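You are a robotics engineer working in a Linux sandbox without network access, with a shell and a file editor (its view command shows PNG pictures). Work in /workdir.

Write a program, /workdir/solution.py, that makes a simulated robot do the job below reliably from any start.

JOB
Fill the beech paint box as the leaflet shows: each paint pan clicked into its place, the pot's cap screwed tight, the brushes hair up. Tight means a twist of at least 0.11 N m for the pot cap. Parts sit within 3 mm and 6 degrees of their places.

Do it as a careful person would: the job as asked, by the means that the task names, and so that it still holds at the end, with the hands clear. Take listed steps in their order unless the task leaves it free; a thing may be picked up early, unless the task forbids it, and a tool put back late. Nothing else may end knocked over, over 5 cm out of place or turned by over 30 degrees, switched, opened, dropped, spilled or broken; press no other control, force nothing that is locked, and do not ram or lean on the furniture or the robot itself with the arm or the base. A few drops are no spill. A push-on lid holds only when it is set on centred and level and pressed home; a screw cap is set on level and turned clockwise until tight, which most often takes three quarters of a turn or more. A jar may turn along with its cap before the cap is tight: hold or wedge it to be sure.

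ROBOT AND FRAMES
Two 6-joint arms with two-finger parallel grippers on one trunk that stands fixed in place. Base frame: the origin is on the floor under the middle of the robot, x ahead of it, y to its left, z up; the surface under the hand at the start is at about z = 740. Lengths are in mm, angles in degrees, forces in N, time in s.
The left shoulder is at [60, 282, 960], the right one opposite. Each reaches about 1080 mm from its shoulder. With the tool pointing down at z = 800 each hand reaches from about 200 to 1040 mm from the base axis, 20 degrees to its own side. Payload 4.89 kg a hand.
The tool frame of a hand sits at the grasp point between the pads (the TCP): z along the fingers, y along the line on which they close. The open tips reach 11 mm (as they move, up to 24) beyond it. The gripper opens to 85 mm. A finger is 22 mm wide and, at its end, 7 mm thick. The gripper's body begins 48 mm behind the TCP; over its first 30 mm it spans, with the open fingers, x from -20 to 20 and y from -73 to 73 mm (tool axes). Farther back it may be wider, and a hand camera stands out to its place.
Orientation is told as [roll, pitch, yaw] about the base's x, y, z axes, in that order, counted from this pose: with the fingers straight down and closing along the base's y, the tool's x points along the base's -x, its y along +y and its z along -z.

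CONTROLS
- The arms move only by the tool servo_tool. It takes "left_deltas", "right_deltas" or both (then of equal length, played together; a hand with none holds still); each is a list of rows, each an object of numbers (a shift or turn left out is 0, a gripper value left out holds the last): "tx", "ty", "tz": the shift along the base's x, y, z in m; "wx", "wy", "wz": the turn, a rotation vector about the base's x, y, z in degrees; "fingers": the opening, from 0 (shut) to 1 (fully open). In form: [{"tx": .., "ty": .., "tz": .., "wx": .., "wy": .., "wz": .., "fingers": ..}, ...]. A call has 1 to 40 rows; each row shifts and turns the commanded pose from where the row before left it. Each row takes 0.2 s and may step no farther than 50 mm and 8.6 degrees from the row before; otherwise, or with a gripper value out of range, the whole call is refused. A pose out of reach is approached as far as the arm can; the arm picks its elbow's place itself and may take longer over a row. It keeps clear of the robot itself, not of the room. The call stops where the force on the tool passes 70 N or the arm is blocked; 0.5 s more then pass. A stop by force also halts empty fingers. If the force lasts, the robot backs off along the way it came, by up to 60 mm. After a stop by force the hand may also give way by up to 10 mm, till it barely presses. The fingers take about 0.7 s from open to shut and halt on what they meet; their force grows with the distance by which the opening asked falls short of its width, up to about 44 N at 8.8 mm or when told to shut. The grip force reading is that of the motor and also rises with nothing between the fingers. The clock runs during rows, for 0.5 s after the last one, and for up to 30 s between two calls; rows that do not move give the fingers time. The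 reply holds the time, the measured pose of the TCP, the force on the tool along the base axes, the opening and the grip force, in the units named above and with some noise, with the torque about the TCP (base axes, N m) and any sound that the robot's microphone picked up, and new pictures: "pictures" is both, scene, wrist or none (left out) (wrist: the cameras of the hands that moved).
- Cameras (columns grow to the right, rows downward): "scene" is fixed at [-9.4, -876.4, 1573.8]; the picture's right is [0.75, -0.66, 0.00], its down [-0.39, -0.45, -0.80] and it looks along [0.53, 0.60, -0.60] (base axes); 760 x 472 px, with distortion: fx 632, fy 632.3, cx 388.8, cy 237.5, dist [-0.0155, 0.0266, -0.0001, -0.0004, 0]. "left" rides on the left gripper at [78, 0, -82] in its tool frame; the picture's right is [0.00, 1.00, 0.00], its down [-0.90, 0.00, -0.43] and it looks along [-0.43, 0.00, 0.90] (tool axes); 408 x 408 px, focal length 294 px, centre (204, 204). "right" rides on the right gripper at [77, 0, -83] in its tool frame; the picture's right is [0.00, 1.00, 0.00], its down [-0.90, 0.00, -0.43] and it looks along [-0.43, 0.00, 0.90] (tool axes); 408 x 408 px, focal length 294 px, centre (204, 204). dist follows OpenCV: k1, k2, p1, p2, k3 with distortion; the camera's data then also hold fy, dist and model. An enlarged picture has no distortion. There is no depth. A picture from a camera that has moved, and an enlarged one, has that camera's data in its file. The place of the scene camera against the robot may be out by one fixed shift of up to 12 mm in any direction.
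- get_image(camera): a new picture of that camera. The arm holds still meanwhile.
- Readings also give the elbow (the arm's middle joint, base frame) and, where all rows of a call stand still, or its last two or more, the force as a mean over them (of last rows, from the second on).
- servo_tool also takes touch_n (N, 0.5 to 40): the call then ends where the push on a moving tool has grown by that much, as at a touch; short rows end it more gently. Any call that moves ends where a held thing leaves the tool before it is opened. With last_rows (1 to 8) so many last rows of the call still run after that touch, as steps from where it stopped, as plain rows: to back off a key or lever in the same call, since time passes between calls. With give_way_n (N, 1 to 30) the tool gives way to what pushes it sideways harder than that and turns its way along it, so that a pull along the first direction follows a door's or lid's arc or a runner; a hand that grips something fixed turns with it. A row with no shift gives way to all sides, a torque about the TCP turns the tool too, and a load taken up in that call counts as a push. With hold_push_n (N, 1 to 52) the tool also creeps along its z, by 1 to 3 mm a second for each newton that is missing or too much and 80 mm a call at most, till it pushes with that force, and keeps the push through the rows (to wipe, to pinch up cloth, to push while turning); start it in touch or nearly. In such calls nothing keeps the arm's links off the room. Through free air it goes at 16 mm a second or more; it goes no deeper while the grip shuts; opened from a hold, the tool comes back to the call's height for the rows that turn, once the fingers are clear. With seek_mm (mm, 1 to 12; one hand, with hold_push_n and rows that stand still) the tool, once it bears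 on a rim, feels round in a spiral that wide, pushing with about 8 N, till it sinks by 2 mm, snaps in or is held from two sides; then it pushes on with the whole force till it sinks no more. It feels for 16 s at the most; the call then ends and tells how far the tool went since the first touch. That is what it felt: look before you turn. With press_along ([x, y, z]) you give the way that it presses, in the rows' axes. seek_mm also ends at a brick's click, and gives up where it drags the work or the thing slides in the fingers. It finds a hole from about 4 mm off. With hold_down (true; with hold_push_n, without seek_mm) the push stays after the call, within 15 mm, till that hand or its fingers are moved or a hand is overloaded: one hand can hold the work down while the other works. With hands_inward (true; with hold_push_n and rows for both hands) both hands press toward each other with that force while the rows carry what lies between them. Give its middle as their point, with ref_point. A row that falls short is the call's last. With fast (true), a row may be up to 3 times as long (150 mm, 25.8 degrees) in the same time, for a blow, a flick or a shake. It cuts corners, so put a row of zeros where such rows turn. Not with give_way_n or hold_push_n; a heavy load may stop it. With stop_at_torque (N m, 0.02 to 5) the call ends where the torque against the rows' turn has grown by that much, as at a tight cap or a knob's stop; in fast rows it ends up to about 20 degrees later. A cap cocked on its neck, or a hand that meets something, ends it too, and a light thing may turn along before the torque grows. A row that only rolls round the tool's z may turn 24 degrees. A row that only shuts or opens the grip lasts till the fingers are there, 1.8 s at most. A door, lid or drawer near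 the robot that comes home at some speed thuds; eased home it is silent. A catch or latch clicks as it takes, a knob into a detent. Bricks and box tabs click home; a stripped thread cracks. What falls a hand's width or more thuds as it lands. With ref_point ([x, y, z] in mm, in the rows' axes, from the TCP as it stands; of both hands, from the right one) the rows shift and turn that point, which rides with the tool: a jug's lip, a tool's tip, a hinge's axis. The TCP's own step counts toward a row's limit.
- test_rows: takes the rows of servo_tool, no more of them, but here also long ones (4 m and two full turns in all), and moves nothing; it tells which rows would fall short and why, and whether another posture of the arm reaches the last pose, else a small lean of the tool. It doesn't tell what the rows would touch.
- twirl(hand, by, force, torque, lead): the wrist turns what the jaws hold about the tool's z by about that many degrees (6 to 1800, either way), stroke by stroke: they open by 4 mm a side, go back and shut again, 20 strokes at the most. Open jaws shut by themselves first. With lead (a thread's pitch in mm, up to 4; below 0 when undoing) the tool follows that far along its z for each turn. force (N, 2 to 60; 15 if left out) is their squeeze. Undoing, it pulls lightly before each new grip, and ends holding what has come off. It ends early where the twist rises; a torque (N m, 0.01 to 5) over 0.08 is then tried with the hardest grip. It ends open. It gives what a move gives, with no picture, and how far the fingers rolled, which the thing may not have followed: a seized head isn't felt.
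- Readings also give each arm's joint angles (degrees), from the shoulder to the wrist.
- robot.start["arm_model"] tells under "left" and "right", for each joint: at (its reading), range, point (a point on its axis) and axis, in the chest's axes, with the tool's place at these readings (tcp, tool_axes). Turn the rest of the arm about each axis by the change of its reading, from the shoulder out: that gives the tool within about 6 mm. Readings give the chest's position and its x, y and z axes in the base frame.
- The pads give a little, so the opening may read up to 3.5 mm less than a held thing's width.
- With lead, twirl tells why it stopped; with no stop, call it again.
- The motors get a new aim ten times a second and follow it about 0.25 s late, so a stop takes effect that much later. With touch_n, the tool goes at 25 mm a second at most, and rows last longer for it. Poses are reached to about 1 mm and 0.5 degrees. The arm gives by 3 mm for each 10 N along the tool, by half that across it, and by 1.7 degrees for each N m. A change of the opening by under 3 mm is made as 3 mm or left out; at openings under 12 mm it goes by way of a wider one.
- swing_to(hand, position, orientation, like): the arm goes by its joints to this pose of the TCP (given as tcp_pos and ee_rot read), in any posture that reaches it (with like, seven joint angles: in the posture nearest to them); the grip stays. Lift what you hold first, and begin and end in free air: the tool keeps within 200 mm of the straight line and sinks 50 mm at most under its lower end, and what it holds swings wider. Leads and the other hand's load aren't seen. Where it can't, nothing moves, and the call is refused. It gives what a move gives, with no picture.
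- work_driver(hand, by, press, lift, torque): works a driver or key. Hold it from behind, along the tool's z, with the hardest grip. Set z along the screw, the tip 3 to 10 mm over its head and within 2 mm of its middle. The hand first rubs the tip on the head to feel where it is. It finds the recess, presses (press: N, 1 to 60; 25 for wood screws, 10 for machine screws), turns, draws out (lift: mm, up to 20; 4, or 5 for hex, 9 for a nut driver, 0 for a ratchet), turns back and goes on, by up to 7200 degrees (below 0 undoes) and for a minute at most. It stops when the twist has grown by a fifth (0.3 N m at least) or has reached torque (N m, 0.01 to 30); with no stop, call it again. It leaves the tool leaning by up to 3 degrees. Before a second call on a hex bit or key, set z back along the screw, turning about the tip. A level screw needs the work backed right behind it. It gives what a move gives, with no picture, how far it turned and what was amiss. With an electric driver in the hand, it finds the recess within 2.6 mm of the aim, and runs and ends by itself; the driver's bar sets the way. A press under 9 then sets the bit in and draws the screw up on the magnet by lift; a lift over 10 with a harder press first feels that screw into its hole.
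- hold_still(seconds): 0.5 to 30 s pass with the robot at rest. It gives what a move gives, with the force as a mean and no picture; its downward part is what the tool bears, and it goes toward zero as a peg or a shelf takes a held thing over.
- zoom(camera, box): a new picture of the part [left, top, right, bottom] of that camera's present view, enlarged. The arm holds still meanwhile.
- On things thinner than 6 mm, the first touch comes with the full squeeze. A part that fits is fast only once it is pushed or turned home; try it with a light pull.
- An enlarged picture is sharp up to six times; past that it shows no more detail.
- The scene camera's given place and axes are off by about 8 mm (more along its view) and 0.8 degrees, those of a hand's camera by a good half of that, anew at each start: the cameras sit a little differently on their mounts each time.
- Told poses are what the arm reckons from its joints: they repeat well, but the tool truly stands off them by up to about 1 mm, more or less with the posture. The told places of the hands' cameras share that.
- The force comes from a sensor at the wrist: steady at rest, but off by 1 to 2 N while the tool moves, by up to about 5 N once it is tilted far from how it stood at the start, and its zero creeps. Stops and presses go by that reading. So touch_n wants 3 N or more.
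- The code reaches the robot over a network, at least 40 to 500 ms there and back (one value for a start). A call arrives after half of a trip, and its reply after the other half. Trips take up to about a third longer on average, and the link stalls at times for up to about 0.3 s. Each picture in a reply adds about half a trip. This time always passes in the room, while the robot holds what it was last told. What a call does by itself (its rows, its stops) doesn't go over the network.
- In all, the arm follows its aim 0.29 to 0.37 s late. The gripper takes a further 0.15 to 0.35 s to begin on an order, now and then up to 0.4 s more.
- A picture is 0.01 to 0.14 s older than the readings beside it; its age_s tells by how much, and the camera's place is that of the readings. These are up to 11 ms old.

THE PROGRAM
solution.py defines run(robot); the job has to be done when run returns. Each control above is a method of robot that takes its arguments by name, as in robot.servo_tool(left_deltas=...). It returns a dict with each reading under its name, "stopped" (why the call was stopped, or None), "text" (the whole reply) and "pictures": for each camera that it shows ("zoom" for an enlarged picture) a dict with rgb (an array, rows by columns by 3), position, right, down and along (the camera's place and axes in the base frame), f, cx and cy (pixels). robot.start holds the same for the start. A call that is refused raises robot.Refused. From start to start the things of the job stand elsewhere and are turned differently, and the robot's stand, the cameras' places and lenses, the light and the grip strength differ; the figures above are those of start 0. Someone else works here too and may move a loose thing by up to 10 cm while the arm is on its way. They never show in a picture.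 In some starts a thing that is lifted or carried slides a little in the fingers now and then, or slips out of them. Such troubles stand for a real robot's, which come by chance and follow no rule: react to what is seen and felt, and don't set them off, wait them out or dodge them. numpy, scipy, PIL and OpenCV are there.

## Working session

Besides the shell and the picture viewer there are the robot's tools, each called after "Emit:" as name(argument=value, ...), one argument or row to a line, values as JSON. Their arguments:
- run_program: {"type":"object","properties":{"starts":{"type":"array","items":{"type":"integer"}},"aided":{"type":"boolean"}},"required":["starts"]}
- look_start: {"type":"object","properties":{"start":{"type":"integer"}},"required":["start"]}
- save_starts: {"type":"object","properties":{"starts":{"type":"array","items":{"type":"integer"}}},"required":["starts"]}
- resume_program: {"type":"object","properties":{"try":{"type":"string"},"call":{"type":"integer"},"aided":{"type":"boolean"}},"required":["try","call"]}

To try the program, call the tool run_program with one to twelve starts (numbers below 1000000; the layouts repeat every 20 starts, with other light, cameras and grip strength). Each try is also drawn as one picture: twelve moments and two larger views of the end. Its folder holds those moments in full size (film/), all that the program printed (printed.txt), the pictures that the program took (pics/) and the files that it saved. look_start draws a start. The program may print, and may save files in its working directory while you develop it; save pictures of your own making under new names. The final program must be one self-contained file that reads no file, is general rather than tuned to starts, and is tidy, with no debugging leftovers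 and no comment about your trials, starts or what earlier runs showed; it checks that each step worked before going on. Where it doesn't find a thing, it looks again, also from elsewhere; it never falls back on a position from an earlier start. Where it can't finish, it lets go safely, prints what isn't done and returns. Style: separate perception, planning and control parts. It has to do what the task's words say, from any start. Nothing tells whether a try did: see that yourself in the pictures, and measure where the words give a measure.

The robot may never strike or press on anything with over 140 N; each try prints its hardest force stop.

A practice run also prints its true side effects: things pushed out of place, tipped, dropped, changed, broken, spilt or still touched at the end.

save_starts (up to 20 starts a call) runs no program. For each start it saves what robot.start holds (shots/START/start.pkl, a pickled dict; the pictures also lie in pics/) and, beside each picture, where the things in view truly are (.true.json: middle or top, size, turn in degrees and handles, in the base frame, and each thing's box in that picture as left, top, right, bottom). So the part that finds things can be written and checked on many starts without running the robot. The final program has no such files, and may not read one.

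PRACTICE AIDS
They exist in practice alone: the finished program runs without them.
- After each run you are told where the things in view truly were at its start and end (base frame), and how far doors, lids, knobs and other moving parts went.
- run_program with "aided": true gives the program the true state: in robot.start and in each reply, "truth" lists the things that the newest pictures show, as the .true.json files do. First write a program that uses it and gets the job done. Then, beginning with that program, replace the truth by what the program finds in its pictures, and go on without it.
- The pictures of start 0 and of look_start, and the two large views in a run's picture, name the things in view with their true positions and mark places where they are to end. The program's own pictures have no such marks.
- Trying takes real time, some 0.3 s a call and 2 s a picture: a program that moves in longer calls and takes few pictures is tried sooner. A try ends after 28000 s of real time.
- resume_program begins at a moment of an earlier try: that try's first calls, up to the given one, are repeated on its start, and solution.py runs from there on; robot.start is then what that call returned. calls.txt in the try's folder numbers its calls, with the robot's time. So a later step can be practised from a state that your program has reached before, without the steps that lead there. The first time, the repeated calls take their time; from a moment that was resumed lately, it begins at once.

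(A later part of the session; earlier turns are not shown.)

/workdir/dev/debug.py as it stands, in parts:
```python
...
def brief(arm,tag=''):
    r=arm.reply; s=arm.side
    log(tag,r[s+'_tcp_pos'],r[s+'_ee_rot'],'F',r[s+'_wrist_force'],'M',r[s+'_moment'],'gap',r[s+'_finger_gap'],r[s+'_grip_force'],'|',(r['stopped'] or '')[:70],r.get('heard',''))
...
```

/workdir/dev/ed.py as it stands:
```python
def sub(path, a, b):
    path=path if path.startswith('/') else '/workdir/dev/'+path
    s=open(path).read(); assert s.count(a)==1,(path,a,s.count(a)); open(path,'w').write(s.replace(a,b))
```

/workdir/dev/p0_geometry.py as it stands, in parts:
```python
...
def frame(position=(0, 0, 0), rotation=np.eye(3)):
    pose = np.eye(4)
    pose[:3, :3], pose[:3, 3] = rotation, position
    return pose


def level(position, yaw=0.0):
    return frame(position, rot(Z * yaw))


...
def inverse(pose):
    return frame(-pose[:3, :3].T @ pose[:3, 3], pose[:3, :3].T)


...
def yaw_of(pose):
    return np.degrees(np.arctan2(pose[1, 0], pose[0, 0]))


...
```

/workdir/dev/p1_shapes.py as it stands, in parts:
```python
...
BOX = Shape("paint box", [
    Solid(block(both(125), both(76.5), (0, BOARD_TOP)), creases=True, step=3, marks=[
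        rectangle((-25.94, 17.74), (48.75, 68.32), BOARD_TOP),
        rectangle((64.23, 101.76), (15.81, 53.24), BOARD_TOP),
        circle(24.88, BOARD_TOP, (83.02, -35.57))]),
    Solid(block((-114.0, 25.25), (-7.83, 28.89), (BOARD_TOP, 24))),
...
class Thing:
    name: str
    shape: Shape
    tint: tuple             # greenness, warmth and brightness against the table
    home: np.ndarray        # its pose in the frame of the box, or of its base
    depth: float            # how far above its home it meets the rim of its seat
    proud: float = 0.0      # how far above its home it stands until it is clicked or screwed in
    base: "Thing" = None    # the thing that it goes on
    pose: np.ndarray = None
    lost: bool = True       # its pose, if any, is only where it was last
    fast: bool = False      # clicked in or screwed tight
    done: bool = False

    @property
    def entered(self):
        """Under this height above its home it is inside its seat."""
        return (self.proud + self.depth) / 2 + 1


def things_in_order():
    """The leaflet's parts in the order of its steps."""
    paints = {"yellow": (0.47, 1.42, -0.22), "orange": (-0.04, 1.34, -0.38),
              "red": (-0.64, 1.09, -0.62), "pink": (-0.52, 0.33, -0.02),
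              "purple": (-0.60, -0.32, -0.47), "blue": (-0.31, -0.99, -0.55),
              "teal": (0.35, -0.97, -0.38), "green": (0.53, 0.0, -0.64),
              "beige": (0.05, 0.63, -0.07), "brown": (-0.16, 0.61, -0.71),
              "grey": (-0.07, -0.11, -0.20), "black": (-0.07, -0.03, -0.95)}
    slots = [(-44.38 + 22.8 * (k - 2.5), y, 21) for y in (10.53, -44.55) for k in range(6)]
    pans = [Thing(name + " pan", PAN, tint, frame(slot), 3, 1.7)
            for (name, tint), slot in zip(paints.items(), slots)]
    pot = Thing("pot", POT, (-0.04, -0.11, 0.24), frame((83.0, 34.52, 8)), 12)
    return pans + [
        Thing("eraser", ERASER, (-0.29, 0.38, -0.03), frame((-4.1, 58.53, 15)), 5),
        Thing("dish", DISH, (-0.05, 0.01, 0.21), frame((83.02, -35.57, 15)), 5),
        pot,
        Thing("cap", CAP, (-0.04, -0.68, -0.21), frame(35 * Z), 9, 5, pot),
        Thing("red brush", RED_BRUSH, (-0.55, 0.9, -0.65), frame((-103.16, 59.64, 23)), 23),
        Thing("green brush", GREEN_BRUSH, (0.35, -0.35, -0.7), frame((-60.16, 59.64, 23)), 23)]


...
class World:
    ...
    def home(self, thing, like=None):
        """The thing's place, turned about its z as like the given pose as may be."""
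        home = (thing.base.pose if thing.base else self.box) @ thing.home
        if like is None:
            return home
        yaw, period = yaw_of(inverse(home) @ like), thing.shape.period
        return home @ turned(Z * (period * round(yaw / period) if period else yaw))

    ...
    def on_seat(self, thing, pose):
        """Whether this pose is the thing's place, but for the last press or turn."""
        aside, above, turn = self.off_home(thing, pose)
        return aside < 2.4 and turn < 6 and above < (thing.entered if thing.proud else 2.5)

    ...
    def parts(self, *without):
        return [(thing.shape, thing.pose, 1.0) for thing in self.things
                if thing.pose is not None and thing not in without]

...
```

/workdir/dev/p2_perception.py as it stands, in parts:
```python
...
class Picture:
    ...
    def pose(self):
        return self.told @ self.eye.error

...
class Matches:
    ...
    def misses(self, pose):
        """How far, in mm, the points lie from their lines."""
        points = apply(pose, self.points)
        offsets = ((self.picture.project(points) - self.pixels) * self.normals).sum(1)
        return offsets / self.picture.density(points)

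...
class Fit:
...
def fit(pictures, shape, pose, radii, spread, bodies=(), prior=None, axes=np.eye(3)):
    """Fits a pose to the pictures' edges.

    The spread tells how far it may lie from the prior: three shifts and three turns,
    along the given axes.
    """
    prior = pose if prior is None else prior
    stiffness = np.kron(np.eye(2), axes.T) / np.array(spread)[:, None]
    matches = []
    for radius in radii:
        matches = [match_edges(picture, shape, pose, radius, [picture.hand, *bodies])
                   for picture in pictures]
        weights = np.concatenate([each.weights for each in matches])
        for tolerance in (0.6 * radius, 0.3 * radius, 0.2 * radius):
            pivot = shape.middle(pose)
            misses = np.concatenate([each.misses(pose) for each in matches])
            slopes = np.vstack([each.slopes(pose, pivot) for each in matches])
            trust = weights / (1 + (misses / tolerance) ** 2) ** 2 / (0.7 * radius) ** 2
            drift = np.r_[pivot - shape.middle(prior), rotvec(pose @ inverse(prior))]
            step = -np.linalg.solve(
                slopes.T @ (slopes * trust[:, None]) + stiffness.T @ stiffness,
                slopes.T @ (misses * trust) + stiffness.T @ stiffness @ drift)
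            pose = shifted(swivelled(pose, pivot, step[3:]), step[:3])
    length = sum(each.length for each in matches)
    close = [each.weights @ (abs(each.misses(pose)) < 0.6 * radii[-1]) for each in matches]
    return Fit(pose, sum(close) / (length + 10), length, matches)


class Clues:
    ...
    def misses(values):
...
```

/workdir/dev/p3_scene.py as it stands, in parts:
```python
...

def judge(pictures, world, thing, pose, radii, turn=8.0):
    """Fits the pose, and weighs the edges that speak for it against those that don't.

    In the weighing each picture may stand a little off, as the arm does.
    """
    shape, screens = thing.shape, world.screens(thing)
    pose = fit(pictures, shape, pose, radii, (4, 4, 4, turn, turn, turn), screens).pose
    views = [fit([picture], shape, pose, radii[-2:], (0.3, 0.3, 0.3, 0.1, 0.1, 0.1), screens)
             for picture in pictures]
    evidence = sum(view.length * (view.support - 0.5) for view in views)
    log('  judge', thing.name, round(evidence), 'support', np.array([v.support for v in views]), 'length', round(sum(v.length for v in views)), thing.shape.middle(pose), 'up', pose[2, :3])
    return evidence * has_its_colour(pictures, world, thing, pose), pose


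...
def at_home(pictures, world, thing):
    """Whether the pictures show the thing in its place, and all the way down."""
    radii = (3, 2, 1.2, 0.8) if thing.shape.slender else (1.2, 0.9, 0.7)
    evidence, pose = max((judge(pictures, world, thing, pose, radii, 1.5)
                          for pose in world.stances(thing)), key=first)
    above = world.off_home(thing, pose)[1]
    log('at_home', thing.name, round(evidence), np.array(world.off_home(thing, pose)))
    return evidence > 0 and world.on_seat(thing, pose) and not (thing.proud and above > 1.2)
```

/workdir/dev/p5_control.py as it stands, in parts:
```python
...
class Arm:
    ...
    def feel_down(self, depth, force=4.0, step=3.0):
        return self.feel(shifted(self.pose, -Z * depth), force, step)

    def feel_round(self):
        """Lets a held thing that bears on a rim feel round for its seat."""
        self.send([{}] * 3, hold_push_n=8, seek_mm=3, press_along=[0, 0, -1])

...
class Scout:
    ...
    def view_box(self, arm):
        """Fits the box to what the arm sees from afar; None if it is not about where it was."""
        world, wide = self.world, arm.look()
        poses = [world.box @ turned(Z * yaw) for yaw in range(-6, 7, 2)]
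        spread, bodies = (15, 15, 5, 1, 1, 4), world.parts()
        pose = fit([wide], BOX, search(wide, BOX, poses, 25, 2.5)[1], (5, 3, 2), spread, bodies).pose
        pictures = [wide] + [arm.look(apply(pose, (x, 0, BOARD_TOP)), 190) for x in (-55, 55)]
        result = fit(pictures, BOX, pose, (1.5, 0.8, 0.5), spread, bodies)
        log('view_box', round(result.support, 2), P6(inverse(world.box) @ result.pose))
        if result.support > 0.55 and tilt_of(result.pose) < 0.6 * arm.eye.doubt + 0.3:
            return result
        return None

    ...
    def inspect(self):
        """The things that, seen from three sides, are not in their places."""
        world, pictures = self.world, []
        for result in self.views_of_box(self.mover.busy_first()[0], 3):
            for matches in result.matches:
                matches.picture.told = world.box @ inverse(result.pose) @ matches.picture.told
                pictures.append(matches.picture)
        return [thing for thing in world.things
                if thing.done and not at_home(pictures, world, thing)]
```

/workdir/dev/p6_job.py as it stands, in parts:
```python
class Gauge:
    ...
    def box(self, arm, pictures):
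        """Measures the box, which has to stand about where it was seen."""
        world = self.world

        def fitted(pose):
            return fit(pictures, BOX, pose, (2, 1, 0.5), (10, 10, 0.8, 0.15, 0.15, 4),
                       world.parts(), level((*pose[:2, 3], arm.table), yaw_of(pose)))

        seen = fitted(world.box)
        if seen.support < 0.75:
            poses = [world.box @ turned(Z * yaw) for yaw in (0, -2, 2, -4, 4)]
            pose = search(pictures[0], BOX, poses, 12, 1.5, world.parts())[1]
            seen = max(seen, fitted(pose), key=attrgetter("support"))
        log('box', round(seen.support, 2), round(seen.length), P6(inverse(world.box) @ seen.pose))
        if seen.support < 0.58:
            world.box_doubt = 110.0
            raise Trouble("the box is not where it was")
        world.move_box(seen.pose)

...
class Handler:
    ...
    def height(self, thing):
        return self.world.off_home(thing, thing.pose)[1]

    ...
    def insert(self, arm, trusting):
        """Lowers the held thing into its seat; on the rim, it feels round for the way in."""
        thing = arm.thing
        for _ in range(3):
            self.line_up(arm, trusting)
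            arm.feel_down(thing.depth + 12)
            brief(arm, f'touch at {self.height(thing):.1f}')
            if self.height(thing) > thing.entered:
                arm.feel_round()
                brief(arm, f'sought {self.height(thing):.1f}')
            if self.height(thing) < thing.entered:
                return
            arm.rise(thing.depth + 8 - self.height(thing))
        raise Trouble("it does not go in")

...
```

```bash
cd /workdir && grep -v "judge\|colour\|stock" runs/015_start0/log.txt | awk '/checkpoint .* eraser/{f=1} f' | cut -c1-170
```

```text
[756s p202] checkpoint 446 eraser
[756s p202] plan eraser right True [  0.     0.    30.76 180.    -0.     0.  ] 18 [626.42  -7.98 762.54]
[763s p203] lying eraser 0.77 [-0.24  1.72  0.3   0.    0.01 -0.01]
[770s p203] gripped [572.3, -171.3, 770.5] [-0.3, 0.1, -28.8] F [-0.1, 0.3, 0.7] M [0.0, -0.01, 0.03] gap 16.3 43.9 |  
[770s p204] grip 0.35 90 [-0.3  -0.   -0.    0.   -0.01  0.  ] [  -0.26   -0.48   30.68 -180.      0.     -0.12]
[775s p205] load 0.34 0.13 [-0.13 -0.    0.    0.    0.   -0.  ]
[775s p206] box 0.84 923 [ 1.13  0.34  0.02  0.13 -0.06  0.04]
[778s p207] load 0.51 0.13 [-0.13  0.    0.    0.    0.01  0.  ]
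[778s p208] box 0.86 531 [-0.24  0.04 -0.2  -0.07  0.04 -0.01]
[778s p208] miss [-0.16 -0.15  8.83  0.12  0.    0.03]
[781s p208] touch at 0.5 [626.3, -7.2, 785.6] [0.0, 0.0, -79.0] F [0.3, -0.2, 1.2] M [0.03, -0.01, 0.01] gap 16.3 43.7 | stopped in row 6 (right hand): the force on the t
[785s p209] seated 0.9 95 [-0.22 -0.5   0.05  0.   -0.01 -0.04] [0.54 0.05 0.04]
[785s p209] checkpoint 464 dish
[785s p209] plan dish right True [  0.     0.    28.05 127.28 127.28   0.  ] 48 [701.77  96.18 763.12]
[789s p210] lying dish 0.79 [-1.55 -1.44  0.01 -0.06  0.    0.58]
[796s p210] gripped [656.7, -217.3, 768.2] [0.1, 0.1, -89.4] F [-0.4, 0.0, 0.7] M [0.03, -0.01, 0.03] gap 47.7 43.7 |  
[796s p211] grip 0.72 329 [ 0.   -0.23  0.   -0.04  0.    0.  ] [  -0.42   -0.48   28.26 -127.23 -127.23    0.12]
[803s p212] load 0.67 0.03 [ 0.   -0.03  0.   -0.02  0.    0.  ]
[803s p213] box 0.82 890 [ 0.04  0.29 -0.39  0.04  0.01 -0.04]
[806s p214] load 0.74 0.02 [ 0.   -0.02  0.   -0.04  0.   -0.  ]
[806s p215] box 0.77 626 [-0.37 -0.1   0.48 -0.04  0.11 -0.  ]
[806s p215] miss [ 0.17  0.29  9.31  0.33 -0.27  0.  ]
[809s p215] touch at -0.1 [701.4, 96.5, 782.8] [0.3, 0.1, -68.9] F [0.1, 0.2, 1.9] M [-0.01, 0.05, 0.01] gap 47.2 43.2 | stopped in row 6 (right hand): the force on the t
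[812s p216] seated 0.91 279 [ 0.14  0.69 -0.01  0.32 -0.   -0.05] [ 0.66 -0.01  0.32]
[812s p216] checkpoint 481 pot
[812s p216] plan pot right True [  0.     0.    36.89 127.28 127.28   0.  ] 36 [632.87  82.6  769.45]
[818s p217] lying pot 0.69 [-0.04 -0.78  0.17 -0.04 -0.03 -0.15]
[826s p217] gripped [883.8, -344.7, 777.0] [0.5, 0.0, -75.0] F [-0.2, 0.2, 0.8] M [-0.04, -0.01, 0.02] gap 36.0 43.3 |  
[826s p218] grip 0.68 278 [ 0.    0.19 -0.   -0.01  0.    0.  ] [   0.05   -0.48   37.03 -127.21 -127.21    0.15]
[833s p219] load 0.19 3.75 [-0.    3.75 -0.02 -0.   -0.    0.  ]
[833s p220] box 0.74 809 [ 0.12 -0.29 -0.47  0.05 -0.04  0.09]
[833s p220] TROUBLE pot it slid in the fingers
[844s p220] set down [884.0, -344.9, 780.5] [0.6, 0.1, -75.0] F [-0.5, 0.0, 2.4] M [0.01, 0.05, 0.04] gap 36.0 43.3 | stopped in row 15 (right hand): the force on the too
[850s p223] view_box 0.86 [ 0.64 -0.5   0.89 -0.04 -0.29 -0.06]
[850s p223] plan pot right True [  0.     0.    36.89 127.28 127.28   0.  ] 36 [633.51  83.44 769.52]
[855s p224] lying pot 0.7 [-0.33  0.38  0.08 -0.03  0.21 -0.09]
[862s p224] gripped [883.9, -345.3, 777.0] [0.3, -0.2, -74.7] F [-0.1, 0.0, 0.6] M [0.01, 0.0, 0.03] gap 36.0 43.2 |  
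[862s p225] grip 0.6 280 [ 0.    0.28 -0.   -0.02  0.    0.  ] [   1.02   -0.48   36.81 -127.08 -127.08    0.45]
[869s p226] load 0.57 0.0 [ 0.   -0.01 -0.   -0.02  0.    0.  ]
[869s p227] box 0.76 903 [-0.33  0.69 -0.28 -0.05 -0.03  0.02]
[872s p228] load 0.55 0.01 [ 0.   -0.02 -0.   -0.03  0.    0.  ]
[872s p229] box 0.73 635 [-0.57  0.16 -0.08  0.    0.1   0.08]
[872s p229] miss [-0.1   0.42 16.53 -0.05  0.09 -0.04]
[876s p229] touch at 1.3 [632.9, 82.2, 785.1] [0.0, -0.6, -79.0] F [0.2, 0.3, 1.9] M [0.02, -0.01, 0.02] gap 36.0 43.2 | stopped in row 8 (right hand): the force on the t
[880s p230] seated 0.86 281 [ 0.37  0.25  0.18  0.48  0.02 -0.5 ] [0.38 0.18 0.69]
[880s p230] checkpoint 517 cap
[880s p230] plan cap right True [  0.     0.    28.6  127.28 127.28   0.  ] 34 [633.06  82.3  789.04]
[884s p231] lying cap 0.68 [-0.9  -1.66  0.44 -0.05 -0.   -4.45]
[891s p231] gripped [592.5, -334.8, 768.6] [0.0, 0.1, -94.1] F [0.1, 0.0, 1.1] M [0.0, 0.03, 0.03] gap 33.9 43.7 |  
[891s p232] grip 0.64 206 [ 0.   -0.73  0.    0.    0.   -0.  ] [ -0.9   -0.48  29.01 127.23 127.23   0.11]
[898s p233] load 0.64 0.04 [ 0.   -0.04  0.   -0.    0.   -0.  ]
[898s p234] box 0.88 742 [ 0.51 -0.27  0.37  0.01 -0.02 -0.12]
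[902s p235] load 0.67 0.07 [ 0.   -0.07  0.   -0.    0.    0.  ]
[902s p236] box 0.76 636 [-0.24  0.07  0.03 -0.01 -0.02  0.03]
[902s p236] miss [-0.24 -0.03 13.43 -0.07  0.05  0.  ]
[904s p236] touch at 9.1 [632.7, 83.1, 820.7] [0.0, -0.1, -58.9] F [0.5, -0.1, 1.7] M [0.03, 0.09, 0.03] gap 33.9 43.6 | stopped in row 4 (right hand): the force on the t
[922s p236] sought 5.3 [632.7, 81.0, 816.9] [0.3, 0.8, -58.9] F [1.6, 6.3, 8.2] M [0.17, 0.02, 0.05] gap 33.9 43.6 |  
[926s p236] stroke 13 j6 168 h 4.7 [632.3, 80.0, 816.3] [-0.9, 0.5, -136.9] F [-1.2, 3.5, 4.4] M [0.14, 0.11, 0.06] gap 33.9 43.9 |  
[944s p236] regripped [631.4, 78.6, 816.9] [-0.8, 0.5, -161.2] F [-1.3, 2.7, 1.7] M [0.11, 0.06, 0.02] gap 34.4 43.7 |  
[957s p236] stroke 56 j6 168 h 1.7 [632.4, 79.0, 813.9] [-0.4, 0.5, -136.9] F [-1.1, 1.7, 6.6] M [-0.05, -0.04, 0.03] gap 34.4 44.0 |  
[975s p236] regripped [632.2, 78.7, 814.2] [-0.7, 0.5, -161.1] F [-0.5, 1.6, 1.3] M [0.03, 0.02, 0.04] gap 33.9 43.3 |  
[987s p236] stroke 56 j6 129 h -0.7 [633.5, 80.3, 811.8] [0.0, 0.4, -98.1] F [0.1, 1.2, 2.6] M [0.04, -0.03, -0.17] gap 33.9 44.3 | stopped in row 11 (right hand): the to
[989s p236] stroke 14 j6 133 h -0.8 [633.5, 80.8, 811.7] [0.1, 0.2, -101.7] F [-0.5, -0.6, 1.8] M [0.0, -0.02, 0.0] gap 33.9 44.1 | stopped in row 5 (right hand): the tor
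[992s p237] seated 0.76 167 [-0.99 -0.05  0.05  0.03  0.01 -0.  ] [0.99 0.05 0.03]
[992s p237] checkpoint 553 red brush
[992s p237] plan red brush right True [  17.2     0.     60.76   -0.   -117.     -0.  ] 9 [ 643.56 -104.84  828.06]
[999s p238] lying red brush 0.71 [ 0.33 -0.13  0.64 -0.06 -0.09  0.  ]
[1006s p238] gripped [754.1, -274.2, 774.2] [0.0, -27.1, 95.5] F [0.2, -0.2, 1.1] M [-0.04, 0.03, 0.05] gap 8.3 43.6 |  
[1006s p239] grip 0.48 180 [ 0.   -0.    0.71  0.   -0.    0.  ] [-45.71  -0.48  42.6    0.   117.18  -0.  ]
[1013s p240] load 0.54 0.09 [ 0.01  0.    0.09 -0.   -0.   -0.  ]
[1013s p241] box 0.87 1066 [-1.42 -1.14  0.52  0.02 -0.07  0.26]
[1017s p242] load 0.52 0.0 [ 0. -0.  0. -0. -0. -0.]
[1017s p243] box 0.8 934 [ 0.09  0.09 -0.21  0.03 -0.01  0.  ]
[1017s p243] miss [-0.13  0.42 26.49  0.17  0.17 -0.  ]
[1021s p243] touch at 1.8 [658.5, -116.3, 824.9] [0.3, 63.0, -38.8] F [1.3, 0.1, 2.5] M [-0.03, 0.01, 0.1] gap 8.3 43.9 | stopped in row 11 (right hand): the force on the
[1025s p244] seated 0.85 177 [-1.22  0.7   0.06  0.05 -0.19  0.04] [1.58 0.06 0.2 ]
[1025s p244] checkpoint 570 green brush
[1025s p244] plan green brush right True [  17.2     0.     60.76   -0.   -117.     -0.  ] 9 [637.09 -64.05 826.91]
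[1031s p245] lying green brush 0.66 [-0.37 -3.33  0.58 -0.54  0.11  0.01]
[1031s p245] plan green brush right True [  17.2     0.     60.76   -0.   -117.     -0.  ] 9 [637.09 -64.05 826.91]
[1033s p246] lying green brush 0.69 [-0.11 -0.24 -0.36 -0.09  0.03  0.  ]
[1040s p246] gripped [804.2, -268.5, 773.6] [0.0, -28.0, 95.2] F [-0.3, 0.0, 1.0] M [-0.05, -0.02, -0.01] gap 8.3 43.5 |  
[1040s p247] grip 0.35 182 [-0.03  0.   -0.45 -0.    0.02 -0.  ] [-46.69  -0.48  43.76  -0.   117.09   0.  ]
[1046s p248] load 0.29 0.02 [-0.01  0.   -0.02 -0.    0.01 -0.  ]
[1046s p249] box 0.74 918 [ 0.29  0.27 -1.64  0.16  0.02 -0.32]
[1050s p250] load 0.28 0.08 [ 0.01  0.   -0.08 -0.   -0.01  0.  ]
[1050s p251] box 0.69 1062 [ 0.56  0.38  0.65  0.1  -0.18  0.27]
[1050s p251] miss [ 0.11  0.36 26.61  0.2   0.14 -0.  ]
[1054s p251] touch at 0.0 [619.1, -57.8, 823.4] [0.5, 62.8, 161.6] F [0.9, 0.5, 0.5] M [-0.05, 0.01, -0.09] gap 8.3 43.5 | stopped in row 12 (right hand): the force on th
[1058s p252] seated 0.74 178 [-0.09  0.1   0.04 -0.43 -0.13 -0.02] [0.62 0.04 0.45]
[1058s p252] checkpoint 589 inspect
[1061s p255] view_box 0.81 [ 0.45  0.55  0.08 -0.27 -0.04  0.27]
[1070s p258] view_box 0.87 [-0.2  -0.44  1.3  -0.32 -0.04  0.09]
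[1075s p261] view_box 0.79 [ 0.05  0.76  0.28 -0.13 -0.06  0.14]
[1075s p261] at_home yellow pan 187 [0.18 0.16 0.68]
[1075s p261] at_home orange pan 193 [0.14 0.3  0.93]
[1075s p261] at_home red pan 314 [0.08 0.25 0.26]
[1075s p261] at_home pink pan 429 [0.05 0.27 0.34]
[1075s p261] at_home purple pan 437 [0.07 0.25 0.32]
[1075s p261] at_home blue pan 474 [0.13 0.24 0.36]
[1075s p261] at_home teal pan 187 [0.16 0.3  0.74]
[1075s p261] at_home green pan 173 [0.09 0.34 0.68]
[1075s p261] at_home beige pan 199 [0.04 0.3  1.01]
[1075s p261] at_home brown pan 335 [0.08 0.38 0.24]
[1075s p261] at_home grey pan 390 [0.11 0.34 0.41]
[1075s p261] at_home black pan 440 [0.17 0.3  0.16]
[1075s p261] at_home eraser 144 [ 0.6  -0.5   0.72]
[1075s p261] at_home dish 719 [0.54 0.01 0.21]
[1075s p261] at_home pot 39 [ 0.67 -0.56  0.34]
[1075s p261] at_home cap 323 [ 0.53 -0.12  1.05]
[1075s p261] at_home red brush 162 [0.81 1.61 0.06]
[1075s p261] at_home green brush 265 [0.56 1.27 0.19]
```

```bash
cd /workdir && python3 - <<'EOF'
import sys; sys.path.insert(0,'/workdir/dev')
from ed import sub
sub('p2_perception.py','''    pose: np.ndarray
    support: float      # the share of the edges in view that the pictures bear out
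    length: float       # of the edges in view
    matches: list
''','''    pose: np.ndarray
    matches: list
    tolerance: float

    @property
    def length(self):
        """The length of the edges in view."""
        return sum(each.length for each in self.matches)

    @property
    def support(self):
        """The share of the edges in view that the pictures bear out within the tolerance."""
        return sum(each.weights @ (abs(each.misses(self.pose)) < self.tolerance)
                   for each in self.matches) / (self.length + 10)
''')
sub('p2_perception.py','''    length = sum(each.length for each in matches)
    close = [each.weights @ (abs(each.misses(pose)) < 0.6 * radii[-1]) for each in matches]
    return Fit(pose, sum(close) / (length + 10), length, matches)
''','''    return Fit(pose, matches, 0.6 * radii[-1])
''')
sub('p6_job.py','''            return fit(pictures, BOX, pose, (2, 1, 0.5), (10, 10, 0.8, 0.15, 0.15, 4),
                       world.parts(), level((*pose[:2, 3], arm.table), yaw_of(pose)))
''','''            result = fit(pictures, BOX, pose, (2, 1, 0.5), (10, 10, 0.8, 0.15, 0.15, 4),
                         world.parts(), level((*pose[:2, 3], arm.table), yaw_of(pose)))
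            return replace(result, tolerance=0.8)
''')
sub('p6_job.py','if seen.support < 0.75:','if seen.support < 0.85:')
sub('p6_job.py','if seen.support < 0.58:','if seen.support < 0.68:')
sub('p5_control.py','''        result = fit(pictures, BOX, pose, (1.5, 0.8, 0.5), spread, bodies)
''','''        result = replace(fit(pictures, BOX, pose, (1.5, 0.8, 0.5), spread, bodies), tolerance=0.6)
''')
sub('p5_control.py','result.support > 0.55 and','result.support > 0.65 and')
sub('p5_control.py','hold_push_n=8, seek_mm=3,','hold_push_n=8, seek_mm=2,')
sub('p5_control.py','''        return [thing for thing in world.things
                if thing.done and not at_home(pictures, world, thing)]
''','''        done = [thing for thing in world.things if thing.done]
        right = [thing for thing in done if at_home(pictures, world, thing)]
        right += [thing.base for thing in right]
        return [thing for thing in done if thing not in right]
''')
sub('p6_job.py','''            brief(arm, f'touch at {self.height(thing):.1f}')
            if self.height(thing) > thing.entered:
                arm.feel_round()
                brief(arm, f'sought {self.height(thing):.1f}')
''','''            brief(arm, f'touch at {self.height(thing):.1f} {(inverse(self.world.home(thing, thing.pose)) @ thing.pose)[:2, 3]}')
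            if self.height(thing) > thing.entered:
                arm.feel_down(thing.depth + 12, force=10)
                brief(arm, f'firmer {self.height(thing):.1f}')
            if self.height(thing) > thing.depth - 1.2 and self.height(thing) > thing.entered:
                arm.feel_round()
                brief(arm, f'sought {self.height(thing):.1f}')
''')
sub('p1_shapes.py','frame((-103.16, 59.64, 23)), 23)','frame((-103.16, 59.64, 24)), 22)')
sub('p1_shapes.py','frame((-60.16, 59.64, 23)), 23)','frame((-60.16, 59.64, 24)), 22)')
sub('p1_shapes.py','thing.proud else 2.5)','thing.proud else 3)')
sub('p3_scene.py','def judge(pictures, world, thing, pose, radii, turn=8.0):','def judge(pictures, world, thing, pose, radii, turn=8.0, par=0.5):')
sub('p3_scene.py','(view.support - 0.5)','(view.support - par)')
sub('p3_scene.py','radii, 1.5)','radii, 1.5, 0.4)')
EOF
dev/build.sh dev/debug.py
```

```text
2407 solution.py
```

Emit:
run_program(
  starts=[10,11,12,13,14,15],
  aided=true,
)

```text
start 10: the program ran to its end; ended at 806 s after 600 calls; force stops 0; side effects: none; picture: runs/016_start10/film.png
truly, at the start (base frame, mm): beech paint box middle [688.0, -22.0, 763.0], turned -93.0 degrees; red paintbrush middle [636.0, -286.0, 756.0], turned 150.0 degrees; green paintbrush middle [680.0, -308.0, 756.0], turned -26.0 degrees; mixing dish middle [489.0, -358.0, 748.0], turned 84.0 degrees; square water pot middle [548.0, -26.0, 762.0], turned -118.0 degrees; block eraser middle [673.0, -443.0, 748.0], turned -50.0 degrees; yellow paint pan middle [475.0, 205.0, 745.0], turned 24.0 degrees; orange paint pan middle [489.0, 43.0, 745.0], turned -33.0 degrees; red paint pan middle [845.0, 381.0, 745.0], turned -119.0 degrees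; pink paint pan middle [661.0, 196.0, 745.0], turned 83.0 degrees; purple paint pan middle [453.0, 328.0, 745.0], turned -136.0 degrees; blue paint pan middle [651.0, 462.0, 745.0], turned -140.0 degrees; teal paint pan middle [746.0, 193.0, 745.0], turned 145.0 degrees; green paint pan middle [586.0, 279.0, 745.0], turned -66.0 degrees; beige paint pan middle [651.0, 264.0, 745.0], turned 165.0 degrees; brown paint pan middle [626.0, 150.0, 745.0], turned 11.0 degrees
truly, at the end (base frame, mm): beech paint box middle [689.0, -20.0, 763.0], turned -92.0 degrees; mixing dish middle [650.0, -102.0, 763.0], turned 158.0 degrees; square water pot middle [720.0, -105.0, 770.0], turned -94.0 degrees; block eraser middle [748.0, -19.0, 763.0], turned -92.0 degrees; red paint pan middle [702.0, 35.0, 766.0], turned -92.0 degrees; pink paint pan middle [701.0, 12.0, 766.0], turned 88.0 degrees; purple paint pan middle [700.0, -11.0, 766.0], turned -92.0 degrees; blue paint pan middle [699.0, -33.0, 766.0], turned 88.0 degrees; teal paint pan middle [648.0, 82.0, 766.0], turned 87.0 degrees; green paint pan middle [648.0, 60.0, 766.0], turned -92.0 degrees; beige paint pan middle [647.0, 37.0, 766.0], turned 88.0 degrees; brown paint pan middle [646.0, 14.0, 766.0], turned 88.0 degrees; grey paint pan middle [645.0, -8.0, 766.0], turned -93.0 degrees; black paint pan middle [644.0, -31.0, 766.0], turned 87.0 degrees; pot cap middle [720.0, -105.0, 789.0], turned -150.0 degrees; brush rest middle [667.0, -287.0, 748.0], turned -119.0 degrees
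Trying again, as the paint box or its leaflet is not to be seen.
The paint box is filled.
cpu 43.037970078 clock 806.1 pics 272

start 11: the program ran to its end; ended at 328 s after 212 calls; force stops 0; side effects: none; picture: runs/016_start11/film.png
truly, at the start (base frame, mm): beech paint box middle [603.0, 132.0, 763.0], turned -84.0 degrees; red paintbrush middle [563.0, -161.0, 756.0], turned 155.0 degrees; green paintbrush middle [608.0, -178.0, 756.0], turned -21.0 degrees; mixing dish middle [463.0, 40.0, 748.0], turned 10.0 degrees; square water pot middle [480.0, -47.0, 762.0], turned 147.0 degrees; block eraser middle [817.0, -128.0, 748.0], turned 95.0 degrees; yellow paint pan middle [549.0, 578.0, 745.0], turned -137.0 degrees; orange paint pan middle [770.0, 571.0, 745.0], turned -135.0 degrees; red paint pan middle [511.0, 466.0, 745.0], turned 59.0 degrees; pink paint pan middle [398.0, 89.0, 745.0], turned -163.0 degrees; purple paint pan middle [492.0, 302.0, 745.0], turned 63.0 degrees; blue paint pan middle [353.0, 462.0, 745.0], turned 136.0 degrees; teal paint pan middle [611.0, 458.0, 745.0], turned 70.0 degrees; green paint pan middle [642.0, 306.0, 745.0], turned 88.0 degrees; beige paint pan middle [739.0, 508.0, 745.0], turned 116.0 degrees; brown paint pan middle [582.0, 390.0, 745.0], turned 90.0 degrees
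truly, at the end (base frame, mm): beech paint box middle [603.0, 132.0, 763.0], turned -84.0 degrees; red paintbrush middle [563.0, -161.0, 756.0], turned 155.0 degrees; green paintbrush middle [608.0, -178.0, 756.0], turned -21.0 degrees; mixing dish middle [463.0, 40.0, 748.0], turned 10.0 degrees; square water pot middle [480.0, -47.0, 762.0], turned 147.0 degrees; block eraser middle [817.0, -128.0, 748.0], turned 95.0 degrees; yellow paint pan middle [549.0, 578.0, 745.0], turned -137.0 degrees; orange paint pan middle [770.0, 571.0, 745.0], turned -135.0 degrees; red paint pan middle [511.0, 466.0, 745.0], turned 59.0 degrees; pink paint pan middle [398.0, 89.0, 745.0], turned -163.0 degrees; purple paint pan middle [492.0, 302.0, 745.0], turned 63.0 degrees; blue paint pan middle [353.0, 462.0, 745.0], turned 136.0 degrees; teal paint pan middle [611.0, 458.0, 745.0], turned 70.0 degrees; green paint pan middle [642.0, 306.0, 745.0], turned 88.0 degrees; beige paint pan middle [739.0, 508.0, 745.0], turned 116.0 degrees; brown paint pan middle [582.0, 390.0, 745.0], turned 90.0 degrees
Trying again, as the paint box or its leaflet is not to be seen.
Trying again, as the paint box or its leaflet is not to be seen.
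Stopped, as the paint box or its leaflet is not to be seen.
Not done: yellow pan, orange pan, red pan, pink pan, purple pan, blue pan, teal pan, green pan, beige pan, brown pan, grey pan, black pan, eraser, dish, pot, cap, red brush, green brush
cpu 23.394209917 clock 328.0 pics 96

start 12: the program ran to its end; ended at 794 s after 516 calls; force stops 0; side effects: none; picture: runs/016_start12/film.png
truly, at the start (base frame, mm): beech paint box middle [444.0, 8.0, 763.0], turned -7.0 degrees; red paintbrush middle [683.0, -117.0, 756.0], turned -170.0 degrees; green paintbrush middle [730.0, -105.0, 756.0], turned 14.0 degrees; mixing dish middle [834.0, -273.0, 748.0], turned -3.0 degrees; square water pot middle [434.0, -241.0, 762.0], turned 65.0 degrees; block eraser middle [475.0, -368.0, 748.0], turned -94.0 degrees; yellow paint pan middle [459.0, 305.0, 745.0], turned -10.0 degrees; orange paint pan middle [603.0, 456.0, 745.0], turned 69.0 degrees; red paint pan middle [763.0, 447.0, 745.0], turned 29.0 degrees; pink paint pan middle [667.0, 35.0, 745.0], turned 18.0 degrees; purple paint pan middle [745.0, 265.0, 745.0], turned 88.0 degrees; blue paint pan middle [468.0, 409.0, 745.0], turned 86.0 degrees; teal paint pan middle [689.0, 399.0, 745.0], turned 160.0 degrees; green paint pan middle [570.0, 179.0, 745.0], turned 39.0 degrees; beige paint pan middle [496.0, 461.0, 745.0], turned 91.0 degrees; brown paint pan middle [584.0, 256.0, 745.0], turned -130.0 degrees
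truly, at the end (base frame, mm): beech paint box middle [444.0, 9.0, 763.0], turned -7.0 degrees; mixing dish middle [522.0, -37.0, 763.0], turned 25.0 degrees; square water pot middle [531.0, 33.0, 770.0], turned 81.0 degrees; block eraser middle [447.0, 67.0, 763.0], turned -7.0 degrees; yellow paint pan middle [345.0, 32.0, 766.0], turned -7.0 degrees; orange paint pan middle [368.0, 29.0, 766.0], turned -7.0 degrees; red paint pan middle [390.0, 26.0, 766.0], turned -7.0 degrees; pink paint pan middle [413.0, 23.0, 766.0], turned -7.0 degrees; purple paint pan middle [435.0, 20.0, 766.0], turned -7.0 degrees; blue paint pan middle [458.0, 18.0, 766.0], turned -7.0 degrees; teal paint pan middle [338.0, -23.0, 766.0], turned 173.0 degrees; green paint pan middle [361.0, -26.0, 766.0], turned -7.0 degrees; beige paint pan middle [383.0, -29.0, 766.0], turned -7.0 degrees; brown paint pan middle [406.0, -31.0, 766.0], turned 173.0 degrees; grey paint pan middle [428.0, -34.0, 766.0], turned 173.0 degrees; black paint pan middle [451.0, -37.0, 766.0], turned -7.0 degrees
The purple pan: the fingers did not get hold of it.
The paint box is filled.
cpu 48.605234415 clock 793.6 pics 230

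start 13: the program ran to its end; ended at 832 s after 562 calls; force stops 0; side effects: none; picture: runs/016_start13/film.png
truly, at the start (base frame, mm): beech paint box middle [674.0, -70.0, 763.0], turned -78.0 degrees; red paintbrush middle [697.0, -317.0, 756.0], turned 180.0 degrees; green paintbrush middle [746.0, -314.0, 756.0], turned 4.0 degrees; mixing dish middle [634.0, -407.0, 748.0], turned -88.0 degrees; square water pot middle [482.0, -296.0, 762.0], turned -145.0 degrees; block eraser middle [655.0, -479.0, 748.0], turned 63.0 degrees; yellow paint pan middle [687.0, 109.0, 745.0], turned 105.0 degrees; orange paint pan middle [933.0, 156.0, 745.0], turned 119.0 degrees; red paint pan middle [510.0, 61.0, 745.0], turned 34.0 degrees; pink paint pan middle [516.0, 130.0, 745.0], turned 95.0 degrees; purple paint pan middle [900.0, 207.0, 745.0], turned -80.0 degrees; blue paint pan middle [514.0, -81.0, 745.0], turned -178.0 degrees; teal paint pan middle [614.0, 113.0, 745.0], turned 137.0 degrees; green paint pan middle [783.0, 339.0, 745.0], turned 43.0 degrees; beige paint pan middle [480.0, -28.0, 745.0], turned -25.0 degrees; brown paint pan middle [810.0, -53.0, 745.0], turned -172.0 degrees
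truly, at the end (base frame, mm): beech paint box middle [674.0, -70.0, 763.0], turned -78.0 degrees; red paintbrush middle [711.0, 43.0, 829.0], turned -27.0 degrees; green paintbrush middle [717.0, -1.0, 828.0], turned 140.0 degrees; mixing dish middle [656.0, -158.0, 763.0], turned -86.0 degrees; square water pot middle [725.0, -144.0, 770.0], turned -169.0 degrees; block eraser middle [731.0, -54.0, 763.0], turned 102.0 degrees; yellow paint pan middle [663.0, 31.0, 766.0], turned 102.0 degrees; orange paint pan middle [668.0, 9.0, 766.0], turned 102.0 degrees; red paint pan middle [673.0, -14.0, 766.0], turned 102.0 degrees; pink paint pan middle [677.0, -36.0, 766.0], turned 102.0 degrees; purple paint pan middle [682.0, -58.0, 766.0], turned -78.0 degrees; blue paint pan middle [687.0, -80.0, 766.0], turned 102.0 degrees; teal paint pan middle [610.0, 20.0, 766.0], turned 102.0 degrees; green paint pan middle [614.0, -3.0, 766.0], turned 102.0 degrees; beige paint pan middle [619.0, -25.0, 766.0], turned -78.0 degrees; brown paint pan middle [624.0, -47.0, 766.0], turned 102.0 degrees
^^^^
  File "solution.py", line 2392, in _fill2
    def _fill2(self,thing): checkpoint(self,thing.name); _fill(self,thing)
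                                                         ~~~~~^^^^^^^^^^^^
  File "solution.py", line 2301, in fill_in
    self.handler.advance(thing, afresh)
    ~~~~~~~~~~~~~~~~~~~~^^^^^^^^^^^^^^^
  File "solution.py", line 2091, in advance
    transfer = self.take(thing, partial(Planner.carry, afresh=afresh))
  File "solution.py", line 2124, in take
    transfer = self.approach(thing, plan)
  File "solution.py", line 2111, in approach
    transfer, expected = plan(self.planner(thing)), thing.pose
                         ~~~~^^^^^^^^^^^^^^^^^^^^^
  File "solution.py", line 1502, in carry
    return next((transfer for transfer in ways if self.has_path(pose, transfer)), None)
  File "solution.py", line 1502, in <genexpr>
    return next((transfer for transfer in ways if self.has_path(pose, transfer)), None)
                                          ^^^^
  File "solution.py", line 1494, in relays
    yield from self.transfers(pose, goals, 2.2, groups, False)
  File "solution.py", line 1462, in transfers
    yield from self.ranked(pose, grips, goals, home)[:4]
               ~~~~~~~~~~~^^^^^^^^^^^^^^^^^^^^^^^^^^
  File "solution.py", line 1433, in ranked
    pick = self.once(self.joints, arm, pose @ hold, width + 11)
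  File "solution.py", line 1414, in once
    self.known[key] = question(arm, tool, gap)
                      ~~~~~~~~^^^^^^^^^^^^^^^^
  File "solution.py", line 1418, in joints
    found = reachable(self.world, arm, tool, gap, self.others, HOVER)
  File "solution.py", line 1226, in reachable
    kinematics, joints = arm.kinematics, arm.kinematics.solve(pose)
                                         ~~~~~~~~~~~~~~~~~~~~^^^^^^
  File "solution.py", line 1157, in solve
    joints = self.follow(pose, joints)
  File "solution.py", line 1141, in follow
    np.radians(rotvec(pose[:3, :3] @ tool[:3, :3].T))]
               ~~~~~~^^^^^^^^^^^^^^^^^^^^^^^^^^^^^^^
  File "solution.py", line 36, in rotvec
    return Rotation.from_matrix(matrix[:3, :3]).as_rotvec(degrees=True)
           ~~~~~~~~~~~~~~~~~~~~^^^^^^^^^^^^^^^^
  File "scipy/spatial/transform/_rotation.pyx", line 1143, in scipy.spatial.transform._rotation.Rotation.from_matrix
ValueError: Non-positive determinant (left-handed or null coordinate frame) in rotation matrix 0: [[ 0.15 -0.36 -0.  ]
 [-0.36  0.85  0.  ]
 [-0.    0.   -0.  ]].
cpu 56.600601991 clock 831.5 pics 259

start 14: the program ran to its end; ended at 2047 s after 1031 calls; force stops 0; side effects: none; picture: runs/016_start14/film.png
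truly, at the start (base frame, mm): beech paint box middle [714.0, 13.0, 763.0], turned -92.0 degrees; red paintbrush middle [636.0, -216.0, 756.0], turned 168.0 degrees; green paintbrush middle [684.0, -223.0, 756.0], turned -8.0 degrees; mixing dish middle [550.0, 6.0, 748.0], turned -41.0 degrees; square water pot middle [720.0, -421.0, 762.0], turned -94.0 degrees; block eraser middle [539.0, -77.0, 748.0], turned -76.0 degrees; yellow paint pan middle [728.0, 322.0, 745.0], turned 151.0 degrees; orange paint pan middle [626.0, 223.0, 745.0], turned -12.0 degrees; red paint pan middle [747.0, 427.0, 745.0], turned -138.0 degrees; pink paint pan middle [800.0, 366.0, 745.0], turned 67.0 degrees; purple paint pan middle [811.0, 272.0, 745.0], turned 136.0 degrees; blue paint pan middle [827.0, 30.0, 745.0], turned -178.0 degrees; teal paint pan middle [709.0, 489.0, 745.0], turned -78.0 degrees; green paint pan middle [708.0, 194.0, 745.0], turned -155.0 degrees; beige paint pan middle [599.0, 92.0, 745.0], turned -79.0 degrees; brown paint pan middle [837.0, 105.0, 745.0], turned 42.0 degrees
truly, at the end (base frame, mm): 
~~~~^^^^^^^
  File "solution.py", line 2392, in _fill2
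    def _fill2(self,thing): checkpoint(self,thing.name); _fill(self,thing)
                                                         ~~~~~^^^^^^^^^^^^
  File "solution.py", line 2301, in fill_in
    self.handler.advance(thing, afresh)
    ~~~~~~~~~~~~~~~~~~~~^^^^^^^^^^^^^^^
  File "solution.py", line 2091, in advance
    transfer = self.take(thing, partial(Planner.carry, afresh=afresh))
  File "solution.py", line 2124, in take
    transfer = self.approach(thing, plan)
  File "solution.py", line 2111, in approach
    transfer, expected = plan(self.planner(thing)), thing.pose
                         ~~~~^^^^^^^^^^^^^^^^^^^^^
  File "solution.py", line 1502, in carry
    return next((transfer for transfer in ways if self.has_path(pose, transfer)), None)
  File "solution.py", line 1502, in <genexpr>
    return next((transfer for transfer in ways if self.has_path(pose, transfer)), None)
                                          ^^^^
  File "solution.py", line 1494, in relays
    yield from self.transfers(pose, goals, 2.2, groups, False)
  File "solution.py", line 1462, in transfers
    yield from self.ranked(pose, grips, goals, home)[:4]
               ~~~~~~~~~~~^^^^^^^^^^^^^^^^^^^^^^^^^^
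  File "solution.py", line 1433, in ranked
    pick = self.once(self.joints, arm, pose @ hold, width + 11)
  File "solution.py", line 1414, in once
    self.known[key] = question(arm, tool, gap)
                      ~~~~~~~~^^^^^^^^^^^^^^^^
  File "solution.py", line 1418, in joints
    found = reachable(self.world, arm, tool, gap, self.others, HOVER)
  File "solution.py", line 1226, in reachable
    kinematics, joints = arm.kinematics, arm.kinematics.solve(pose)
                                         ~~~~~~~~~~~~~~~~~~~~^^^^^^
  File "solution.py", line 1157, in solve
    joints = self.follow(pose, joints)
  File "solution.py", line 1141, in follow
    np.radians(rotvec(pose[:3, :3] @ tool[:3, :3].T))]
               ~~~~~~^^^^^^^^^^^^^^^^^^^^^^^^^^^^^^^
  File "solution.py", line 36, in rotvec
    return Rotation.from_matrix(matrix[:3, :3]).as_rotvec(degrees=True)
           ~~~~~~~~~~~~~~~~~~~~^^^^^^^^^^^^^^^^
  File "scipy/spatial/transform/_rotation.pyx", line 1143, in scipy.spatial.transform._rotation.Rotation.from_matrix
ValueError: Non-positive determinant (left-handed or null coordinate frame) in rotation matrix 0: [[0.96 0.17 0.07]
 [0.19 0.03 0.01]
 [0.   0.   0.  ]].
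cpu 458.027410058 clock 2046.8 pics 507

start 15: the program ran to its end; ended at 849 s after 577 calls; force stops 0; side effects: none; picture: runs/016_start15/film.png
truly, at the start (base frame, mm): beech paint box middle [737.0, -70.0, 763.0], turned -90.0 degrees; red paintbrush middle [797.0, -369.0, 756.0], turned -168.0 degrees; green paintbrush middle [843.0, -356.0, 756.0], turned 17.0 degrees; mixing dish middle [717.0, -412.0, 748.0], turned 139.0 degrees; square water pot middle [628.0, -320.0, 762.0], turned 1.0 degrees; block eraser middle [571.0, -192.0, 748.0], turned -162.0 degrees; yellow paint pan middle [592.0, 309.0, 745.0], turned 171.0 degrees; orange paint pan middle [604.0, 28.0, 745.0], turned 89.0 degrees; red paint pan middle [779.0, 258.0, 745.0], turned -60.0 degrees; pink paint pan middle [707.0, 124.0, 745.0], turned 78.0 degrees; purple paint pan middle [525.0, 110.0, 745.0], turned -87.0 degrees; blue paint pan middle [655.0, 280.0, 745.0], turned -132.0 degrees; teal paint pan middle [636.0, 155.0, 745.0], turned 135.0 degrees; green paint pan middle [466.0, 247.0, 745.0], turned 175.0 degrees; beige paint pan middle [878.0, 221.0, 745.0], turned -44.0 degrees; brown paint pan middle [818.0, 119.0, 745.0], turned 24.0 degrees
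truly, at the end (base frame, mm): beech paint box middle [740.0, -69.0, 763.0], turned -92.0 degrees; red paintbrush middle [802.0, 32.0, 829.0], turned -39.0 degrees; green paintbrush middle [801.0, -12.0, 828.0], turned 115.0 degrees; mixing dish middle [702.0, -152.0, 763.0], turned 145.0 degrees; square water pot middle [772.0, -154.0, 770.0], turned -2.0 degrees; block eraser middle [798.0, -67.0, 763.0], turned -91.0 degrees; yellow paint pan middle [753.0, 31.0, 766.0], turned 89.0 degrees; orange paint pan middle [753.0, 9.0, 766.0], turned 89.0 degrees; red paint pan middle [752.0, -14.0, 766.0], turned -91.0 degrees; pink paint pan middle [751.0, -37.0, 766.0], turned 88.0 degrees; purple paint pan middle [751.0, -60.0, 766.0], turned -91.0 degrees; blue paint pan middle [750.0, -82.0, 766.0], turned -92.0 degrees; teal paint pan middle [698.0, 33.0, 766.0], turned 88.0 degrees; green paint pan middle [698.0, 10.0, 766.0], turned 89.0 degrees; beige paint pan middle [697.0, -13.0, 766.0], turned -92.0 degrees; brown paint pan middle [696.0, -35.0, 766.0], turned 88.0 degrees
The yellow pan: it slipped out of the fingers.
The paint box is filled.
cpu 51.942611766 clock 848.8 pics 252
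```

```bash
cd /workdir; for s in 10 11 12 13 14 15; do echo "== $s"; grep -h "find_box\|find_leaflet" runs/016_start$s/log.txt | cut -c1-100 | head -12; done; grep -h TROUBLE runs/016_start1[2345]/log.txt
```

```text
== 10
[31s p8] find_box 0.39 [684. -18. 740.  -0.  -0. -95.]
[31s p8] find_leaflet 0.52 [620.   66.  740.    0.    0.   -5.5]
[57s p16] find_box 0.39 [684. -22. 740.  -0.  -0. -95.]
[57s p16] find_leaflet 0.52 [620.   66.  740.    0.    0.   -5.5]
[81s p24] find_box 0.52 [684. -22. 740.  -0.  -0. -95.]
[81s p24] find_leaflet 0.5 [620.   66.  740.    0.    0.   -5.5]
[103s p32] find_box 0.57 [684. -22. 740.  -0.  -0. -95.]
[103s p32] find_leaflet 0.49 [620.   66.  740.    0.    0.   -5.5]
[129s p40] find_box 0.72 [684. -22. 740.  -0.  -0. -95.]
[129s p40] find_leaflet 0.76 [824.   86.  740.    0.    0.   -8.5]
[192s p72] find_leaflet 0.82 [824.    86.   739.43   0.     0.    -8.5 ]
== 11
[33s p8] find_box 0.55 [604. 134. 740.   0.   0. -85.]
[33s p8] find_leaflet 0.44 [536.   18.  740.    0.    0.    6.5]
[58s p16] find_box 0.55 [604. 134. 740.   0.   0. -85.]
[58s p16] find_leaflet 0.44 [536.   18.  740.    0.    0.    6.5]
[84s p24] find_box 0.51 [604. 134. 740.   0.   0. -85.]
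[84s p24] find_leaflet 0.43 [536.  18. 740.   0.   0.   5.]
[110s p32] find_box 0.5 [600. 134. 740.   0.   0. -85.]
[110s p32] find_leaflet 0.43 [536.  22. 740.   0.   0.   5.]
[138s p40] find_box 0.47 [600. 134. 740.   0.   0. -85.]
[138s p40] find_leaflet 0.43 [536.  26. 740.   0.   0.   5.]
[165s p48] find_box 0.5 [600. 134. 740.   0.   0. -85.]
[165s p48] find_leaflet 0.43 [536.  22. 740.   0.   0.   5.]
== 12
[30s p8] find_box 0.62 [440.  14. 740.   0.   0.  -5.]
[30s p8] find_leaflet 0.75 [808.   82.  740.    0.    0.    0.5]
[97s p40] find_leaflet 0.78 [808.    74.   739.65   0.     0.     0.5 ]
== 13
[28s p8] find_box 0.65 [672. -70. 740.   0.   0. -75.]
[28s p8] find_leaflet 0.74 [852.  -98.  740.    0.    0.    0.5]
[96s p40] find_leaflet 0.75 [852.   -98.   740.12   0.     0.     0.5 ]
== 14
[35s p8] find_box 0.63 [712.  14. 740.  -0.  -0. -95.]
[35s p8] find_leaflet 0.78 [896.   46.  740.    0.    0.    0.5]
[111s p40] find_leaflet 0.82 [896.    42.   740.02   0.     0.     0.5 ]
== 15
[31s p8] find_box 0.72 [744. -66. 740.  -0.  -0. -90.]
[31s p8] find_leaflet 0.76 [900. -62. 740.   0.   0.   2.]
[98s p40] find_leaflet 0.83 [892.   -62.   740.02   0.     0.     2.  ]
[274s p100] TROUBLE purple pan the fingers did not get hold of it
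[774s p239] TROUBLE green brush it is not where it was
[793s p246] TROUBLE green brush it is not where it was
[812s p253] TROUBLE green brush it is not where it was
[189s p72] TROUBLE yellow pan it slipped out of the fingers
[379s p113] TROUBLE pink pan it slid in the fingers
[588s p163] TROUBLE brown pan it slipped out of the fingers
[621s p172] TROUBLE brown pan no hand can get at it
[658s p181] TROUBLE brown pan no hand can get at it
[694s p190] TROUBLE brown pan no hand can get at it
[793s p225] TROUBLE brown pan no hand can get at it
[837s p234] TROUBLE brown pan no hand can get at it
[885s p243] TROUBLE brown pan no hand can get at it
[924s p252] TROUBLE brown pan no hand can get at it
[1021s p287] TROUBLE brown pan no hand can get at it
[1214s p341] TROUBLE cap it slid in the fingers
[1472s p380] TROUBLE brown pan no hand can get at it
[1521s p389] TROUBLE brown pan no hand can get at it
[1569s p398] TROUBLE brown pan no hand can get at it
[1614s p407] TROUBLE brown pan no hand can get at it
[1718s p434] TROUBLE brown pan no hand can get at it
[1766s p443] TROUBLE brown pan no hand can get at it
[1814s p452] TROUBLE brown pan no hand can get at it
[1858s p461] TROUBLE brown pan no hand can get at it
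[1964s p486] TROUBLE brown pan no hand can get at it
[1976s p487] TROUBLE green brush it is not where it was
[1999s p494] TROUBLE green brush it is not where it was
[2022s p501] TROUBLE green brush it is not where it was
[170s p74] TROUBLE yellow pan it slipped out of the fingers
```

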